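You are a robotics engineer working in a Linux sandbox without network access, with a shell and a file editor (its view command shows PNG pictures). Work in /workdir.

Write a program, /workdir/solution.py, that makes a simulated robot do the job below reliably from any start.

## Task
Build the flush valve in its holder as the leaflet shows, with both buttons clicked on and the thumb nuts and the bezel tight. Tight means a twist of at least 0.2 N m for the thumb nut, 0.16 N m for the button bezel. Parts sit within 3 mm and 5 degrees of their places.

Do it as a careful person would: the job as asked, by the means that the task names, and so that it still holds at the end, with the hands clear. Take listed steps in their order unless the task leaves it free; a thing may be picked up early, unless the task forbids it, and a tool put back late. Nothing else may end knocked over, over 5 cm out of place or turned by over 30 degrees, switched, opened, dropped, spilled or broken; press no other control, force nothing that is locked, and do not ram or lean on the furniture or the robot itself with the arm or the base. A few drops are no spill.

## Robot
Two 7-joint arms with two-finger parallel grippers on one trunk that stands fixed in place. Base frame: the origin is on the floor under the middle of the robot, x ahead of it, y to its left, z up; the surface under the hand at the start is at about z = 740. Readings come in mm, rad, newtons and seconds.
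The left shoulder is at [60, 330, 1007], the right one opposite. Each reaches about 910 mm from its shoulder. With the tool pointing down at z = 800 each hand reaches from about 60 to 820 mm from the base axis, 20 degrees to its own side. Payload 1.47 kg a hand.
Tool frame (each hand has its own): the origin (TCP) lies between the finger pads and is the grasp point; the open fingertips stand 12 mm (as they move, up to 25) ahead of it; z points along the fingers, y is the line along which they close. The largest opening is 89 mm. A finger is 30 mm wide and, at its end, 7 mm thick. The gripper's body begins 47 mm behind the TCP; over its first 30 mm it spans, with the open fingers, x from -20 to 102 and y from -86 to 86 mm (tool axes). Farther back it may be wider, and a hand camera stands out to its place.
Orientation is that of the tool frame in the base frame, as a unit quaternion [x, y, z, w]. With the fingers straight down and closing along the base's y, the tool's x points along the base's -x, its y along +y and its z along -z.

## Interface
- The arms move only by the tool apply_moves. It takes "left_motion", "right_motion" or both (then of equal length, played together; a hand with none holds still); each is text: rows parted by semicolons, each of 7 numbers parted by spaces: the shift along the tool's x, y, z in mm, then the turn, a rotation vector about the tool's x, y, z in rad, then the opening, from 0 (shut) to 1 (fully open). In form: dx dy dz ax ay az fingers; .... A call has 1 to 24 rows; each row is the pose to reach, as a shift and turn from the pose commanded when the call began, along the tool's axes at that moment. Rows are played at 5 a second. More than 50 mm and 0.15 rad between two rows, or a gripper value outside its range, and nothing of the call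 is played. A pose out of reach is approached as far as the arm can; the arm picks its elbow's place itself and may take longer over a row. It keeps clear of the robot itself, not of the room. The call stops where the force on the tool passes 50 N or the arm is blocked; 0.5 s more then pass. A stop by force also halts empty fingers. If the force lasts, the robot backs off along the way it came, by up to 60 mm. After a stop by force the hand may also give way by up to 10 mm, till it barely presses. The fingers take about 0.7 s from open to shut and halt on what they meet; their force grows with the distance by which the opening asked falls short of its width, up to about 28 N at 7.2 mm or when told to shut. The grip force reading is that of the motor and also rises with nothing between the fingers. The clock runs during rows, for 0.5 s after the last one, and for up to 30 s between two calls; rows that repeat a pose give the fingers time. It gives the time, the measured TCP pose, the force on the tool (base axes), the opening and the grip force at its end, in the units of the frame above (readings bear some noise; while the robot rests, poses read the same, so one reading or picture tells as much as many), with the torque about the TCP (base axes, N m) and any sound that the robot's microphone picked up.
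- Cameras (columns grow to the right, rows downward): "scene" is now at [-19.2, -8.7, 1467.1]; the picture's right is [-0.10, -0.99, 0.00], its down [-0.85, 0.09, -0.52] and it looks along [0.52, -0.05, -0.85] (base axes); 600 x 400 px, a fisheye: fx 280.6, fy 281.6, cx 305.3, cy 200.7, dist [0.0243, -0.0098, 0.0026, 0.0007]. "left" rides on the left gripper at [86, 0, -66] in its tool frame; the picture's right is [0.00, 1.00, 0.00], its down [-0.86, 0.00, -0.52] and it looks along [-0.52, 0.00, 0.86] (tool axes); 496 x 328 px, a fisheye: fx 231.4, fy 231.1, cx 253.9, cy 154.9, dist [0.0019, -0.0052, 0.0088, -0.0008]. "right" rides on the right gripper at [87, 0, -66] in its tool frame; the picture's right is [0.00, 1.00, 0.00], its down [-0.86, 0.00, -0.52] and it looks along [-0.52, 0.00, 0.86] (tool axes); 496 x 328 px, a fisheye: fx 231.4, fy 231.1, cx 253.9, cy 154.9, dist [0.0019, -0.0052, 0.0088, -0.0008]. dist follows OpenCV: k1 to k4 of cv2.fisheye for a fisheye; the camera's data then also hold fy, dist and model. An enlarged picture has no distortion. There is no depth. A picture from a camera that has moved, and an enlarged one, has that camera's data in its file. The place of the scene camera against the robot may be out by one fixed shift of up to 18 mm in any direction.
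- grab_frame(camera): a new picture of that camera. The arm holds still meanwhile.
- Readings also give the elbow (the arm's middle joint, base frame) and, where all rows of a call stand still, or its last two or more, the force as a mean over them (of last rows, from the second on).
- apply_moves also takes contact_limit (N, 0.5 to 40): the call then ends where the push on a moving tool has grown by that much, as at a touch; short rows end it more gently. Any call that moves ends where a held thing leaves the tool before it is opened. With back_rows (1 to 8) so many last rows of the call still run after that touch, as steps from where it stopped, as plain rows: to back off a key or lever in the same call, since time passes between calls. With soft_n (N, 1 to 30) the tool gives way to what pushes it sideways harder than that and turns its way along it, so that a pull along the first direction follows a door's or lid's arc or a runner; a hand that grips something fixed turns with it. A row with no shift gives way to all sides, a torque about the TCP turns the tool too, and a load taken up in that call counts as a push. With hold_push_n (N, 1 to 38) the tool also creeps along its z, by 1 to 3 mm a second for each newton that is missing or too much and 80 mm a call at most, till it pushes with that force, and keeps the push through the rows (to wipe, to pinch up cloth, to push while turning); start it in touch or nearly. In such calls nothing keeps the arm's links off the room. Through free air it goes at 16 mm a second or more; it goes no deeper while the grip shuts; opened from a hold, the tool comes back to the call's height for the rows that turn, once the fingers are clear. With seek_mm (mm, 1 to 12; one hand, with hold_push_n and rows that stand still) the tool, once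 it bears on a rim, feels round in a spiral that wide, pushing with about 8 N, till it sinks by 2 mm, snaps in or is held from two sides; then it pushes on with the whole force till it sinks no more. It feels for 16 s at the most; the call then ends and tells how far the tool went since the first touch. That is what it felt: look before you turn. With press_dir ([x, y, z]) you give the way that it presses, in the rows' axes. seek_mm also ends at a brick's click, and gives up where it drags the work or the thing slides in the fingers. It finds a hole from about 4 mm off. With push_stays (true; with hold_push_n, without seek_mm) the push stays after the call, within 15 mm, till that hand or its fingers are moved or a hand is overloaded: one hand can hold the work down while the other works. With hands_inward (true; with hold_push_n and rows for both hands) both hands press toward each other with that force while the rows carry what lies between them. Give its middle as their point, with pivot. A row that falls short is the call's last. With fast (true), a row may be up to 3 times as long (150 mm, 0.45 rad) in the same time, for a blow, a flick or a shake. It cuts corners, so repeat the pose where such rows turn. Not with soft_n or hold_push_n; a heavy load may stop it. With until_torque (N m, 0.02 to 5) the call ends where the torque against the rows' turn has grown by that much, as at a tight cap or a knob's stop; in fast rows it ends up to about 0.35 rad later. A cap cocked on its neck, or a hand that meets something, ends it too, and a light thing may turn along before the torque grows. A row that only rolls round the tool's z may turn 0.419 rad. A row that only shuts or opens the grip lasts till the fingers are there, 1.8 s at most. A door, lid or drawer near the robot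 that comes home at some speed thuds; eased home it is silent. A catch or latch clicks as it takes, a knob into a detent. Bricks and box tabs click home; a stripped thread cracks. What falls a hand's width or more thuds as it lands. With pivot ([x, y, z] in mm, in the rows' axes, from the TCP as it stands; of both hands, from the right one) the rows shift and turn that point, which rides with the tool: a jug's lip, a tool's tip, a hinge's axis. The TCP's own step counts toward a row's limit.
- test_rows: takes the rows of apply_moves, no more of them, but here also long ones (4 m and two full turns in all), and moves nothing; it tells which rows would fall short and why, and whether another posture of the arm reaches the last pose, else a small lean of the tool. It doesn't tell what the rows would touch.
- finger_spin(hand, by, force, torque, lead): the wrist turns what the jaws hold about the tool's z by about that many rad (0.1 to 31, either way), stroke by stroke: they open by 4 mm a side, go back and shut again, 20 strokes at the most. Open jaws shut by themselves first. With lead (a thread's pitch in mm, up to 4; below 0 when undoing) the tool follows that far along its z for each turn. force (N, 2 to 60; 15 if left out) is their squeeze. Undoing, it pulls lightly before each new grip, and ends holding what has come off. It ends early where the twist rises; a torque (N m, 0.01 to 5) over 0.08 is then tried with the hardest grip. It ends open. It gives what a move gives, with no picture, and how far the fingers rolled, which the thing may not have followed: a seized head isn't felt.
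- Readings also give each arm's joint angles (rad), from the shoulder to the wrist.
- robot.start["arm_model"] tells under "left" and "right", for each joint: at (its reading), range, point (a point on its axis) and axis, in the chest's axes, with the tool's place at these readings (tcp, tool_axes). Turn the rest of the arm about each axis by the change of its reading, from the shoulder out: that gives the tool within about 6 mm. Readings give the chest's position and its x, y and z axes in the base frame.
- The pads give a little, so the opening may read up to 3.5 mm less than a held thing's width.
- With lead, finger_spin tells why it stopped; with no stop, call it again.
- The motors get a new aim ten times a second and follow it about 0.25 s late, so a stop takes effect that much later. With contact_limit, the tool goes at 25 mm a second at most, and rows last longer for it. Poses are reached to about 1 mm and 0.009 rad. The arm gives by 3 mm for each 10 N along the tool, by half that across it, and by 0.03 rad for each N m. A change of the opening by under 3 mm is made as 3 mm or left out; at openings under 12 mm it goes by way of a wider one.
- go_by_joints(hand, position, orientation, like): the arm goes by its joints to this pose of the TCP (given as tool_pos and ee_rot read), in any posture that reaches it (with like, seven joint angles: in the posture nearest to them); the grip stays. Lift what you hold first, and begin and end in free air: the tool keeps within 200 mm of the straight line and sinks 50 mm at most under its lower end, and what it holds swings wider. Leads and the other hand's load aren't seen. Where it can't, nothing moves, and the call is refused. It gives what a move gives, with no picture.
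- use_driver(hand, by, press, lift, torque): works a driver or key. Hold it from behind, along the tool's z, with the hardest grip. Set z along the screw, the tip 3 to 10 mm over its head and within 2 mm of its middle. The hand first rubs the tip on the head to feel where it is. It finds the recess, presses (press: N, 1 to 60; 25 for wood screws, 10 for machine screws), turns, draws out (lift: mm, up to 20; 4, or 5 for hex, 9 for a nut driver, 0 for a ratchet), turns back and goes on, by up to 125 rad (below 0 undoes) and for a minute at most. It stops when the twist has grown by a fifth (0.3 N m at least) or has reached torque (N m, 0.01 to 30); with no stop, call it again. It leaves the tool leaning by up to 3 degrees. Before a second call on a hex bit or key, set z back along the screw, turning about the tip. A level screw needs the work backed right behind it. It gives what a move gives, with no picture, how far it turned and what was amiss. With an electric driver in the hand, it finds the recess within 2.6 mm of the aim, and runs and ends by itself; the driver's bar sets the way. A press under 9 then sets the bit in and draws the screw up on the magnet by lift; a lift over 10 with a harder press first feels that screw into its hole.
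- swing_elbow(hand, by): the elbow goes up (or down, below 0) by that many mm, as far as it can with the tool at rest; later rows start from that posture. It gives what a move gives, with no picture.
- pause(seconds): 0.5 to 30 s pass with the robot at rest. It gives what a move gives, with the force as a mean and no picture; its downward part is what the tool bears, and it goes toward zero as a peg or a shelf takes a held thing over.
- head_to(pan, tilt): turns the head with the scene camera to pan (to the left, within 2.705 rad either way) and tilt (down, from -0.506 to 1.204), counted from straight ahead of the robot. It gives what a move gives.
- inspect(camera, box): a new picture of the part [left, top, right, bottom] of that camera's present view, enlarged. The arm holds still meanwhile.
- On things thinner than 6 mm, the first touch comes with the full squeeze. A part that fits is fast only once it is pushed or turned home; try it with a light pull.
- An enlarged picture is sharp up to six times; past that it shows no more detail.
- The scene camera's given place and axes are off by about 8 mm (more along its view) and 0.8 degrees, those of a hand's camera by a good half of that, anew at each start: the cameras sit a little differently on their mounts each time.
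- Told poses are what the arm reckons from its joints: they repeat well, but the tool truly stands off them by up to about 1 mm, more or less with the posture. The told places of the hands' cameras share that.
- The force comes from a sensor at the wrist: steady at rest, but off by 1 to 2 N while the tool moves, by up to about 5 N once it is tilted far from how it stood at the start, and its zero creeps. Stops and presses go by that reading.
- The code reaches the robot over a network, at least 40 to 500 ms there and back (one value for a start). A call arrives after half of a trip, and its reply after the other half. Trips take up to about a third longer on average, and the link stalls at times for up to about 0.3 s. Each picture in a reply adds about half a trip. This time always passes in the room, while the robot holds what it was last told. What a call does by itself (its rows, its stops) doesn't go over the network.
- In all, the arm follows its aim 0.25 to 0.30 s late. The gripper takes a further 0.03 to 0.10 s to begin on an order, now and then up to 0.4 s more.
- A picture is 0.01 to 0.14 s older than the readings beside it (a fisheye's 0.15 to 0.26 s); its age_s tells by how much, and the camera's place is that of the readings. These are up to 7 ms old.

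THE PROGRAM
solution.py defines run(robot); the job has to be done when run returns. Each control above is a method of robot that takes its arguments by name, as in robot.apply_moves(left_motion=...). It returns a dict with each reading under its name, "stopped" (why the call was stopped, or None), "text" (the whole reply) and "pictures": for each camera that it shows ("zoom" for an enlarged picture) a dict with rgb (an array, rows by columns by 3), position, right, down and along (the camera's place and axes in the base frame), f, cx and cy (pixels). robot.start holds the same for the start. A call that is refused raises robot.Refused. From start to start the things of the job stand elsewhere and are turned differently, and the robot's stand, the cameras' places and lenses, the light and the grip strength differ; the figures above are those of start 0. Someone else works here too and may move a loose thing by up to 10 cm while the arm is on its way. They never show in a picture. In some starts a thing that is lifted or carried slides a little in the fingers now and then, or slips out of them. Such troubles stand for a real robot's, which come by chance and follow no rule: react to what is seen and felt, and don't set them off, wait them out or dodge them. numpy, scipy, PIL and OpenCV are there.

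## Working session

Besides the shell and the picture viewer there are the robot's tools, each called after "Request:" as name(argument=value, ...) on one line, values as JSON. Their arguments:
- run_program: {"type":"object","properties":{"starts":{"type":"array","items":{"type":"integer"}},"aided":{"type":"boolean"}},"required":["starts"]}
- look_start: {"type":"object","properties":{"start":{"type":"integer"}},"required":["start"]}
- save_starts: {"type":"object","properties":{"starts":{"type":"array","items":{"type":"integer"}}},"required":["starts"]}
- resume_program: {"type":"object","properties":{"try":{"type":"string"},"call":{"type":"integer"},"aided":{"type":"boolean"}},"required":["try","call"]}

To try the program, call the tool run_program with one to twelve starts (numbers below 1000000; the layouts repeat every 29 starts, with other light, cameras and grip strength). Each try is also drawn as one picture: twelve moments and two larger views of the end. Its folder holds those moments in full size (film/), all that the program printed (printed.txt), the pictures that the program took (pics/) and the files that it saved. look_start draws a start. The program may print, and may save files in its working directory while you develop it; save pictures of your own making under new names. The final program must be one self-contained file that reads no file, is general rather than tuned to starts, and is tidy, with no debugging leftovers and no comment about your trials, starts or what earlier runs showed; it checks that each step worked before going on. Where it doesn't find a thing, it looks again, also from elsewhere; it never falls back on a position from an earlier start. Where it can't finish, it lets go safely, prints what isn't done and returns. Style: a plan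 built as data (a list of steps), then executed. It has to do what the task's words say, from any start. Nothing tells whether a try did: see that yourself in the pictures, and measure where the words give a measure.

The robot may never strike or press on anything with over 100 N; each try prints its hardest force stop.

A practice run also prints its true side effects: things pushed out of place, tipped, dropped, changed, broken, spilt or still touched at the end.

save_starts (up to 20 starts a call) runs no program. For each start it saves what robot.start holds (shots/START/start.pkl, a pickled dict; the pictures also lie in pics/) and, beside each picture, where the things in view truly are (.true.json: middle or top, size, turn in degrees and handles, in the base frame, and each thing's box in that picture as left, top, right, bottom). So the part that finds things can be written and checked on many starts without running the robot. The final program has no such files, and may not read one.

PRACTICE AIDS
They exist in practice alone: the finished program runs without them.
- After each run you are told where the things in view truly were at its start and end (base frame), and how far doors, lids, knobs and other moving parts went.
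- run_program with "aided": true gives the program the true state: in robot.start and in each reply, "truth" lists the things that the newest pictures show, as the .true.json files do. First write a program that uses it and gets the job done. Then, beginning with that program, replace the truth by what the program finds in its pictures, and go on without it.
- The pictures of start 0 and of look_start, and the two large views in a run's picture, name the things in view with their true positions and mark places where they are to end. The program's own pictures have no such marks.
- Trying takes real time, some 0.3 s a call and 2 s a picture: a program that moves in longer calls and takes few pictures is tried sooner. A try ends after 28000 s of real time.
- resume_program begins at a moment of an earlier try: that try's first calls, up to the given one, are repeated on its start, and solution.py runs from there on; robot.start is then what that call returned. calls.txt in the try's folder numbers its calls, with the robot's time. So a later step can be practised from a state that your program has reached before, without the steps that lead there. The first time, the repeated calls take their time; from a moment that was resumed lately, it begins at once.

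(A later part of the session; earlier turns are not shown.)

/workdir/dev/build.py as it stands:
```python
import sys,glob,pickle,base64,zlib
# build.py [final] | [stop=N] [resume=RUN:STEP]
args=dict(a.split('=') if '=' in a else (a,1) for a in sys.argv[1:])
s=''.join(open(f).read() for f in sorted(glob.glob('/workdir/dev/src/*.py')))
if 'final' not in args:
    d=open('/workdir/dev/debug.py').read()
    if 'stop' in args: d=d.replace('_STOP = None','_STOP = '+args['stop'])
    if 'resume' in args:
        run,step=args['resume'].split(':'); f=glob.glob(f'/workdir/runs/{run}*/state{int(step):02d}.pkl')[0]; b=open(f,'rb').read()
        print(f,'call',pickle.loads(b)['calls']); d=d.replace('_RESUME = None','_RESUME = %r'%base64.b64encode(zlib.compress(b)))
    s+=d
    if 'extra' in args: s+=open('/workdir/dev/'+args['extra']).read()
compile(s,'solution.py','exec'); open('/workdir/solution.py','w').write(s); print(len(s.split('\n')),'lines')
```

```bash
cd /workdir && cat dev/src/80_job.py
```

```text
# ---------------------------------------------------------------- doing

SEATED = 3.5  # how far off its seat a part may seem to be


class Job:
    """The robot at its table: looking, taking hold and putting down."""

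    def __init__(self, robot, needed):
        self.link = Link(robot)
        self.arms = [Arm(self.link, side) for side in ('left', 'right')]
        self.table = Table(needed)
        self.head_error = np.eye(4)
        self.lessons = Lessons()

    def make_way(self, arm):
        for other in self.arms:
            if other is not arm:
                self.park(other)

    def can_reach(self, arm, goals):
        fault = arm.fault(goals)
        if 'other arm' in fault:
            self.make_way(arm)
            fault = arm.fault(goals)
        if fault and arm.contorted and not arm.load:
            self.park(arm)
            fault = arm.fault(goals)
        return not fault

    def travel(self, arm, goal, opening=None):
        """Takes an arm to a pose by a clear way, once the other arm has made room."""
        if goal is not arm.home:
            self.make_way(arm)
        widest = arm.opening if opening is None else max(opening, arm.opening)
        obstacles = self.table.obstacles() if self.table.block else []
        corners = flight(arm, arm.pose, goal, obstacles, widest, arm.load)
        if norm(corners[0][:3, 3] - arm.pose[:3, 3]) > 3:
            arm.go(corners[0])
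        arm.asked = arm.asked if opening is None else opening
        arm.go(*corners[1:], corners[-1], goal)

    def park(self, arm):
        try:
            if norm(arm.pose[:3, 3] - arm.home[:3, 3]) > 20:
                self.travel(arm, arm.home)
        finally:
            if arm.strain > 0.55 and arm.pose[2, 3] > TABLE + 300:
                arm.untangle()

    def overview(self):
        """A sharp picture of the whole table from the head."""
        for arm in self.arms:
            self.park(arm)
        self.link.call('head_to', pan=0.0, tilt=0.92)
        self.link.call('pause', seconds=0.5)
        tiles = [self.link.call('inspect', camera='scene', box=[u, v, u + 144, v + 116])['pictures']['zoom']
                 for u in (100, 233, 366) for v in (90, 195)]
        return View(mosaic(tiles), self.head_error)

    def bring_camera(self, point, height=985.0, arms=None, winding=0):
        """Takes the handiest arm to where its camera sees a point; gives that arm."""
        for arm in arms or sorted(self.arms, key=lambda arm: norm(arm.shoulder - point)):
            for pose in islice(outlooks(arm, point, height, self.table.obstacles(), winding), 6):
                if self.can_reach(arm, [pose]):
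                    self.travel(arm, pose, WIDEST)
                    return arm
        raise Trouble('no hand can look at the place')

    def look_at(self, point, radius, **where):
        return self.bring_camera(point, **where).view(point, radius)

    def set_holder(self, pose):
        self.table.block = Body(BLOCK, pose)
        self.table.built[FOOTING] = Body(BASE, pose)

    def find_holder(self, overview):
        """Finds the holder, and with it how the hands' cameras sit on their mounts."""
        found = find(overview, HOLDER, grid((580, 0), 330, 400, 5), least=0.2)
        if not found:
            raise Trouble('the holder is not to be seen')
        holder = found[0]
        self.set_holder(holder.pose)
        self.table.chart(overview, 95)
        for arm in sorted(self.arms, key=lambda arm: -norm(arm.shoulder - holder.origin)):
            views = [self.look_at(holder.origin + [0, 0, 50], 145, arms=[arm], winding=winding)
                     for winding in (-90, 0, 90)]
            for _ in range(2):
                error, holder = calibrate(views, holder, (30, 30, 0.5, 0.05, 0.05, 3), (5, 5, 6, 0.6, 0.6, 0.6))
                holder = holder.moved(max(
                    (holder.pose, holder.pose @ turn(z=180)),
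                    key=lambda pose: sum(view.support(Body(SEAT, pose)) for view in views)))
            arm.camera_error = error
            self.set_holder(shift(*holder.origin[:2], TABLE) @ turn(z=attitude(holder.pose)[0]))
        self.head_error = calibrate([overview], holder, np.zeros(6), (12, 12, 15, 0.9, 0.9, 0.9))[0]

    def survey(self, overview):
        self.table.chart(overview, 95)
        self.table.gather(overview)
        self.table.gather(overview)
        self.table.sort_buttons(overview)
        self.table.chart(overview, 50)

    def haunts(self, shape, near):
        """Where a missing part may be: about its last place, where the head sees a sign of it, or anywhere."""
        yield from near
        yield from self.table.clues(self.overview(), shape)
        yield from (rack.middle for rack in self.table.of(RACK) if shape is ROD)
        yield self.table.block.origin + [0, 0, 80]
        for y, x in product((0, 230, -230, 460, -460), (-110, 130)):
            yield from self.table.on_top(self.table.block.origin + [[x, y, 0]], 0)

    def search(self, shape, near, wary):
        """Looks for a missing part. If one view doesn't show it, or if wary of single views, it compares three."""
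        table = self.table
        for place in self.haunts(shape, near):
            views = []
            for winding in (0, 120, -120):
                with suppress(Trouble):
                    views.append(self.look_at(place, 170, winding=winding))
                    if not wary:
                        table.refresh(views[-1])
                if not table.missing(shape):
                    return
            if len(views) > 1:
                table.examine(views, shape, place)
            if not table.missing(shape):
                return
        if not table.of(shape):
            raise (Trouble if wary else GiveUp)(f'the {shape.name} is nowhere to be seen')

    def choose(self, part, step=None):
        """The handiest move for a step, or else out of the way, that the robot itself finds no fault with."""
        for thorough in (False, True):
            planner = Planner(self.arms, self.table, part, thorough, self.lessons)
            for move in planner.options(step) if step else islice(planner.shunts(), 12):
                if self.can_reach(move.grip.arm, move.course):
                    return move
        return None

    def approach(self, part, step=None):
        """Brings a hand over a part; gives the part as seen from there, or None if it is somewhere else."""
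        move = self.choose(part, step)
        if move and tilt_of(move.grip.tool) < 40:
            arm = move.grip.arm
            self.travel(arm, arm.drawn_in(raised(move.grip.tool, 120)), WIDEST)
        else:
            arm = self.bring_camera(part.middle, TABLE + 150, move and [move.grip.arm])
        seen = self.table.refresh(arm.view(part.middle, 150), part)
        if seen and seen.shape.telltale:
            rough, seen = seen, self.look_closely(arm, seen) or seen
            self.table.swap(rough, seen)
        return seen if seen and norm(seen.middle - part.middle) < 25 else None

    def look_closely(self, arm, part, faith=0.12):
        return self.table.spot(arm.view(part.middle, 1.2 * part.ball[1] + 15), part, 7, 0.35, faith)

    def fetch(self, step):
        """Takes up a part for a step; gives the move that was chosen for it."""
        table, last_seen = self.table, [grip.part.middle for grip in self.lessons.fumbles[-1:]]
        for attempt in range(8):
            if table.missing(step.shape):
                self.search(step.shape, last_seen, wary=attempt % 3 == 2)
            part = table.next_for(step)
            last_seen = [part.middle]
            part = self.approach(part, step)
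            move = part and self.choose(part, step)
            if move:
                self.take(part, move)
                return move
            if part and not any(map(self.shunt, self.blockers(part))) and not self.drag(part):
                table.swap(part)
                raise Trouble(f'no hand has a way to take the {part.shape.name}')
        raise Trouble(f'the {step.shape.name} is not found where it seemed to be')

    def blockers(self, part):
        """The loose parts beside one, the nearest first, if it could be gripped without them."""
        beside = [other for other in self.table.loose if other.shape.hold and 0 < apart(other.pose, part.pose) < 150]
        cleared = copy(self.table)
        cleared.loose = [other for other in cleared.loose if other not in beside]
        if not any(Planner(self.arms, cleared, part, True, self.lessons).grips(part)):
            return []
        return sorted(beside, key=lambda other: apart(other.pose, part.pose))

    def drag(self, part):
        """Draws a part that cannot be gripped into the open, with the fingertips on top of it; False if no hand can."""
        for arm, tool, way in islice(Planner(self.arms, self.table, part, True).drags(), 12):
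            if self.can_reach(arm, [raised(tool, 50), tool, way @ tool]):
                self.travel(arm, raised(tool, 50), GAP)
                self.table.swap(part, part.moved(way @ part.pose))
                if not arm.feel(raised(tool, -5), force=3):
                    arm.play(arm.way([way @ arm.aim], step=2), hold_push_n=4, press_dir=arm.downward)
                arm.go(raised(arm.pose, 50), step=10)
                return True
        return False

    def shunt(self, part):
        """Moves a part to a roomy place; False if no hand can."""
        if part not in self.table.loose or not self.choose(part):
            return False
        part = self.approach(part)
        move = part and self.choose(part)
        if move:
            self.take(part, move)
            self.put_down(move)
        return True

    def close_in(self, grip):
        """Brings the open fingers about a part, looking again on the way; gives the part as last seen."""
        part, arm = grip.part, grip.arm
        relative = inv(part.pose) @ grip.tool
        above = part.bounds[1][2] + 12 - fingertips(grip.tool, grip.opening)
        arm.go(raised(grip.tool, above))
        for height in (above, 0):
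            if height == 0 and not arm.feel(part.pose @ relative, step=4):
                raise Trouble(f'the fingers touched something beside the {part.shape.name}')
            seen = self.look_closely(arm, part, faith=0.15 + abs(tilt_of(grip.tool)) / 150)
            if seen is None or norm(untwist(inv(part.pose) @ seen.pose)[3:]) > 12:
                raise Trouble(f'the {part.shape.name} does not lie as it seemed to')
            part = seen
            arm.go(raised(part.pose @ relative, height))
        return part

    def take(self, part, move):
        """Grips a part and lifts it. If that fails, the part counts as missing until it is seen anew."""
        grip = move.grip
        arm, width = grip.arm, grip.width - part.hold.gives
        above = part.bounds[1][2] + 47 - fingertips(grip.tool, grip.opening)
        self.travel(arm, arm.drawn_in(raised(grip.tool, above)), grip.opening)
        self.table.swap(part)
        self.lessons.fumbles.append(grip)
        part = self.close_in(grip)
        if arm.contorted and arm.fault(move.course[2:]):
            raise Trouble(f'the {arm.side} arm could not carry the {part.shape.name} from this posture')
        arm.jaws(width - 8)
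        if not -4 < arm.opening - width < 2.5:
            arm.jaws(grip.opening)
            raise Trouble(f'the fingers did not close on the {part.shape.name} as they should')
        self.lessons.fumbles.pop()
        arm.load, arm.gripped = part.moved(inv(arm.pose) @ part.pose), width
        arm.go(raised(arm.pose, 8), step=4)
        arm.go(raised(arm.pose, 40), step=20)

    @staticmethod
    def weigh_up(arm, view):
        """Measures how the part sits in the fingers; False if it isn't seen there."""
        held = follow(view, arm.held, arm.pose)
        if held.rating > 0.4:
            arm.load = held.moved(inv(arm.pose) @ held.pose)
        return held.rating > 0.4

    @staticmethod
    def tool_for(arm, goal):
        """The tool's pose that puts the held part at a pose; a round part keeps its present turn."""
        if not arm.load.shape.period and abs(attitude(goal)[1]) < 45:
            goal = goal @ turn(z=wrap(heading_of(arm.held.pose @ DOWN) - heading_of(goal @ DOWN)))
        return goal @ inv(arm.load.pose)

    def put_down(self, move):
        """Puts the held part down on the table."""
        arm, goal = move.grip.arm, move.goal
        self.travel(arm, arm.drawn_in(raised(goal @ inv(arm.load.pose), 70)))
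        if not move.grip.part.hold.gives:
            self.weigh_up(arm, arm.view_load())
        tool = self.tool_for(arm, goal)
        if arm.feel(raised(tool, move.rise), step=5):
            arm.feel(raised(tool, -1.0), force=4, step=1.5)
        arm.let_go(move.opening)
        self.table.loose.append(move.stop)
        self.lessons.stops.append(move.stop)
        arm.go(raised(arm.pose, 50), step=20)

    def recover(self):
        """After trouble: the hands rise, and a part still held goes back on the table."""
        for arm in self.arms:
            if apart(arm.pose, arm.home) > 20:
                self.lessons.setbacks.append((arm, tilt_of(arm.pose)))
            if arm.load is None and arm.opening > arm.asked + 2:
                arm.jaws(arm.opening + 2 * GAP)
            lowest = (arm.held.corners if arm.load else arm.skin(arm.pose, arm.opening))[:, 2].min()
            if lowest < TABLE + 195:
                with suppress(Trouble):
                    arm.play(arm.way([arm.drawn_in(raised(arm.pose, min(TABLE + 200 - lowest, 130)))], 15))
            if arm.load:
                self.set_aside(arm)

    def set_aside(self, arm):
        grip = Grip(arm, arm.held, arm.pose, arm.gripped + arm.held.hold.gives)
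        for move in islice(Planner([arm], self.table, grip.part).shunts([grip]), 20):
            if self.can_reach(arm, [move.release]):
                return self.put_down(move)
        spot = min(self.table.free_spots(None), key=lambda spot: norm(spot - arm.shoulder))
        self.travel(arm, tool_pose(spot + [0, 0, 150], arm.bearing(spot)))
        arm.feel(raised(arm.pose, -125))
        arm.let_go(arm.opening + 2 * GAP)
        arm.go(raised(arm.pose, 100), step=20)

    def sight(self, view, host, point, held):
        """The valve's frame as a part of it implies it, measured most closely about a point."""
        table = self.table
        expected, others = host.body(table.frame), [*table.things(table.built[host]), held]
        slack = (1.2, 1.2, 0.6, 0.3, 0.3, 0 if host.shape is TUBE else 0.6)
        tried = [fit(view, expected, slack, others, shift(*point), REACHES[first:]) for first in (1, 0)]
        seen = max(tried, key=lambda body: view.support(body, others))
        return seen.pose @ inv(host.place) if view.support(seen, others) > 0.5 else table.frame

    def check_seat(self, step, arm=None):
        """Gives how far a part stands above its seat, or None if it isn't there.

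        The arm looks from where it is; if that doesn't show the part, a hand looks from elsewhere.
        """
        table = self.table
        expected, others = step.body(table.frame), table.things(table.built.get(step))
        radius = expected.ball[1] + 40
        for winding in (None, -60, 60)[arm is None:]:
            view = (arm.view(expected.middle, radius) if winding is None else
                    self.look_at(expected.middle, radius, height=expected.bounds[1][2] + 85, winding=winding))
            seen = find_on_guide(view, expected, others, (0, -step.sinks), step.entry - step.seat)
            if seen.rating > (0.68 if step.shape.colour == 'chrome' else 0.5):
                table.built[step] = seen
                return seen.origin[2] - expected.origin[2]
        table.built.pop(step, None)
        return None

    def hover(self, step, tool_height, opening, headings):
        """Brings the handiest hand upright over a part of the valve; gives the arm and its working pose."""
        part = self.table.built[step]
        options = [(arm, tool_pose((*part.middle[:2], TABLE + tool_height), heading))
                   for arm in self.arms for heading in headings]
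        options = [(abs(arm.winding(tool)) / 30 - min(arm.spare(tool), 40) / 4 + apart(arm.pose, tool) / 200, arm, tool)
                   for arm, tool in options if arm.spare(tool) > 2 and abs(arm.winding(tool)) < 140
                   and clearance(arm.skin(tool, opening), self.table.obstacles(part)) > -1]
        for _, arm, tool in sorted(options, key=lambda option: option[0])[:6]:
            over = raised(tool, max(TABLE + step.entry, part.bounds[1][2]) + 15 - fingertips(tool, opening))
            if self.can_reach(arm, [over, tool]):
                self.travel(arm, over, opening)
                if self.check_seat(step, arm) is None:
                    raise Trouble(f'the {part.shape.name} is not where it was put')
                centring = shift(*(self.table.built[step].middle - part.middle)[:2])
                self.travel(arm, centring @ over, opening)
                return arm, centring @ tool
        raise Trouble(f'no hand reaches the {part.shape.name} upright')

    @staticmethod
    def leave(arm, step):
        """Lifts the open fingers clear of a part of the valve."""
        clear = TABLE + max(step.seat + step.shape.height, step.entry) + 15
        arm.go(raised(arm.pose, max(clear - fingertips(arm.pose, arm.opening), 25)), step=15)

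    def push_down(self, step, force):
        """Pushes a part of the valve square and down with the fingertips; gives how far above its seat they feel it."""
        hold, top = step.shape.hold, step.seat + step.shape.height
        headings = attitude(self.table.frame)[0] + step.yaw + np.arange(0, 360, 30)
        arm, tool = self.hover(step, top + tip_of(hold.straddle), hold.straddle or 40,
                               headings[3::6] if hold.sided else headings)
        arm.jaws(hold.straddle)
        if not arm.feel(raised(tool, -step.sinks - 4), force=3):
            if hold.sided:
                arm.swivel(self.table.built[step].origin, -self.table.skew(step))
            arm.shove(force)
        felt = fingertips(arm.pose, hold.straddle) - TABLE - top
        self.leave(arm, step)
        arm.jaws(hold.straddle or 40)
        return felt if self.check_seat(step, arm) is not None else None
```

```bash
cd /workdir && sed -n 150,215p dev/src/60_table.py; cat dev/plan_diff.sh; sed -n 1,80p dev/t_plan.py
```

```text
        turns = body.shape.period or 10 < abs(tilt) < 170
        attitudes = [(yaw, tilt)] + (attitudes_of(body.shape, True) if turns else
                                     [(yaw, 180 - abs(tilt))] * (180 in body.shape.rests))
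        places = grid(body.middle, within, within, max(1, within / 7), body.bounds[0][2])
        found = find(view, body.shape, places, others, 1, attitudes, least)
        stayed = fit(view, body, (3, 3, 0, 0, 0, 5 if turns else 0), others)
        stayed.rating = view.support(stayed, others)
        if stayed.rating > least + 0.15:
            found.append(stayed)
        return max(found, key=lambda seen: merit(view, seen, others) * (1 + faith * alike(seen, body)), default=None)

    def refresh(self, view, wanted=None):
        """Brings up to date the things in a view; gives the wanted one anew, or None if it isn't there."""
        result = None
        for body in [body for family in FAMILIES for shape in family for body in self.of(shape)]:
            if body is not wanted and not in_plain_view(view, body, self.things(body)):
                continue
            near = self.spot(view, body, 14)
            found = [near] if near else self.look_for(view, body.shape, 1, self.things(body), True, CLEAR)
            if body is wanted:
                self.swap(body, *found)
                result = found[0] if found else None
            elif found and found[0].rating > CLEAR:
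                self.swap(body, *found)
        self.gather(view, True, CLEAR)
        self.sort_buttons(view)
        return result if result in self.loose else None

    def free_spots(self, part, border=55, count=6):
        """Roomy places near the holder to put a part down on, the best first."""
        wish = np.array([self.block.origin[0] - 110, 0.4 * self.block.origin[1]])
        places = self.on_top(grid(wish, 250, 350, 25), border)
        others = self.obstacles(part)
        worth = [clearance(place[None], others, 90) - 0.12 * norm(place[:2] - wish) for place in places]
        return peaks(places, np.array(worth), count, 70)
cd /workdir
timeout 550 python dev/t_plan.py 0 1 2 3 4 5 6 7 8 9 > /tmp/plan_new_a.txt 2>&1 &
timeout 550 python dev/t_plan.py 10 11 12 13 14 15 16 17 18 19 > /tmp/plan_new_b.txt 2>&1; wait
if grep -q Traceback /tmp/plan_new_?.txt; then tail -n 5 /tmp/plan_new_a.txt; exit; fi
diff <(cat /tmp/plan_old_[ab].txt | sed 's/ [0-9]*s$//') <(cat /tmp/plan_new_[ab].txt| sed 's/ [0-9]*s$//') | grep '^[<>]'; cat /tmp/plan_new_[ab].txt | awk '{print $NF}' | xargs
# offline planner check on the true layouts (with make room)
exec(open('/workdir/dev/tune.py').read().split("if __name__")[0])
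from layouts import things
class FakeLink:
    def __init__(s,n): s.readings=pickle.load(open(f'/workdir/shots/{n}/start.pkl','rb'))
class FJ: pass
def setup(n):
    T=things(n); Bs=[t['centre'][:2] for t in T if 'base' in t['name']]; C=np.array(Bs[0]) if Bs else holder_xy(T); L=FakeLink(n); arms=[Arm(L,'left'),Arm(L,'right')]
    plan=make_plan(); tb=Table(Counter([RACK]+[s.shape for s in plan if isinstance(s,Fit)]))
    H=shift(*C,TABLE); tb.block=Body(BLOCK,H); tb.built[FOOTING]=Body(BASE,H)
    tb.loose=[true_body(t) for t in T if t['name'] in SH]+[Body(RACK,shift(*(C-[30,285]),TABLE))]
    c=tb.cells; tb.open=((c[:,0]>C[0]-240)&(c[:,0]<C[0]+400)&(abs(c[:,1]-C[1])<750)).reshape(151,-1)
    tb.clutter=[Body(Shape('c',[Prism(box(C[0]+255,C[0]+600,C[1]-20,C[1]+400),0,270)]),shift(z=TABLE))]
    return arms,plan,tb,C
def tag(m,part): return '%s%d'%(m.grip.arm.side[0].upper(),round(tilt_of(m.grip.tool)))+'x'*int(abs(m.grip.width-part.shape.hold.width)>.2)+('(%.0f)'%m.cost if m.cost>5 else '')
def first(f,arms,tb,part): return next(f(Planner(arms,tb,part)),None) or next(f(Planner(arms,tb,part,True)),None)
def solve(arms,tb,part,st):
    s=''
    for k in range(4):
        m=first(lambda P:P.options(st),arms,tb,part)
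        if m is None: s+='NONE '+st.shape.name; break
        s+=tag(m,part)
        if not m.stop: break
        s+='@%d>'%(m.goal[0,3]-tb.block.origin[0]+245); new=part.moved(raised(m.goal,-1)); tb.swap(part,new); part=new
    tb.swap(part); return s
if __name__=='__main__':
  for n in map(int,sys.argv[1:]) if sys.argv[1:] else range(20):
    arms,plan,tb,C=setup(n); out=[]; t0=time.time(); j=FJ(); j.arms=arms; j.table=tb
    for k in range(4):
        for part in plan[1].hemmed_in(j):
            m=first(lambda P:P.shunts(),arms,tb,part); out.append('[room %s %s]'%(part.shape.name,m and tag(m,part)))
            if m: tb.swap(part,part.moved(raised(m.goal,-1))); break
        else: break
    for st in plan:
        if not isinstance(st,Fit): continue
        part=tb.next_for(st); out.append(solve(arms,tb,part,st) if part else '?'); tb.built[st]=Body(st.shape,tb.frame@st.place@shift(z=-st.sinks))
    print(n,C,' '.join(out),'%.0fs'%(time.time()-t0),flush=True)
```

```bash
cd /workdir && ls runs | tail -15; cat dev/last.py; cat runs/*start1027/printed.txt | tail -30
```

```text
054_start65
054_start68
054_start73
054_start74
055_start60
056_start100
056_start1027
056_start203
056_start306
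056_start409
056_start512
056_start615
056_start718
056_start821
056_start924
import sys,glob,cv2,numpy as np
ims=[]
def tile(f,label):
    im=cv2.imread(f); h,w=im.shape[:2]; s=330/max(h,w); im=cv2.resize(im,None,fx=s,fy=s,interpolation=cv2.INTER_AREA)
    t=np.zeros((330,330,3),np.uint8); t[:im.shape[0],:im.shape[1]]=im[:330,:330]; cv2.putText(t,label,(4,18),0,0.6,(0,255,255),2); return t
def zooms(d): return sorted(glob.glob(d+'pics/*_zoom.png'),key=lambda f:int(f.split('/')[-1].split('_')[0]))
for d in sorted(glob.glob(f'/workdir/runs/{sys.argv[1]}_*/')):
    ims.append(tile(zooms(d)[-1],d.split('/')[-2]))
for a in sys.argv[2:]:
    r,k=a.split(':'); ims.append(tile(zooms(f'/workdir/runs/{r}/')[int(k)],a))
while len(ims)%4: ims.append(0*ims[0])
cv2.imwrite('/tmp/t.png',np.vstack([np.hstack(ims[i:i+4]) for i in range(0,len(ims),4)]))
done: find the holder and the parts
done: make room about the holder
done: push the seal onto its seat
done: put the overflow tube on the seal
done: put the large float on the tube
done: put the first collar on the tube
done: put the small float on the tube
done: put the second collar on the tube
done: put a spacer on its column
done: put a spacer on its column
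done: put the bridge on the columns
done: put a thumb nut on its column
done: tighten the thumb nut
done: put a thumb nut on its column
done: tighten the thumb nut
done: put a push rod into the bridge
done: put a push rod into the bridge
put the large button on its rod: the large flush button has slipped out of the fingers
stopped: the large flush button is nowhere to be seen
not done: put the large button on its rod; click the button on; put the small button on its rod; click the button on; put the bezel over the buttons; tighten the bezel
done: let go and take the hands clear
```

```bash
cd /workdir && python dev/build.py final && awk 'length>120' solution.py | wc -l && diff solution.py /tmp/solution_056.py; cp solution.py /tmp/solution_057.py; rm -rf /tmp/src_057; cp -r dev/src /tmp/src_057; df -h /workdir | tail -1
```

```text
2339 lines
0
1407c1407
<     def free_spots(self, part, border=55, count=6):
---
>     def free_spots(self, part, count=6):
1410c1410
<         places = self.on_top(grid(wish, 250, 350, 25), border)
---
>         places = self.on_top(grid(wish, 250, 350, 25), 55)
1596,1597c1596
<         """Places so far from the table's edge that a dropped part would hardly fall off, and then any others."""
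<         return self.table.free_spots(self.part, border=160, count=4), self.table.free_spots(self.part)
---
>         return self.table.free_spots(self.part)
1607,1609c1606,1607
<         turns = sorted(range(180, -180, -30), key=abs) if shape.period or tilt % 180 or turned else [0]
<         for spots, by in product(self.spots, turns):
<             for spot in spots:
---
>         for by in sorted(range(180, -180, -30), key=abs) if shape.period or tilt % 180 or turned else [0]:
>             for spot in self.spots:
/dev/vda        252G   13G   69G  15% /
```

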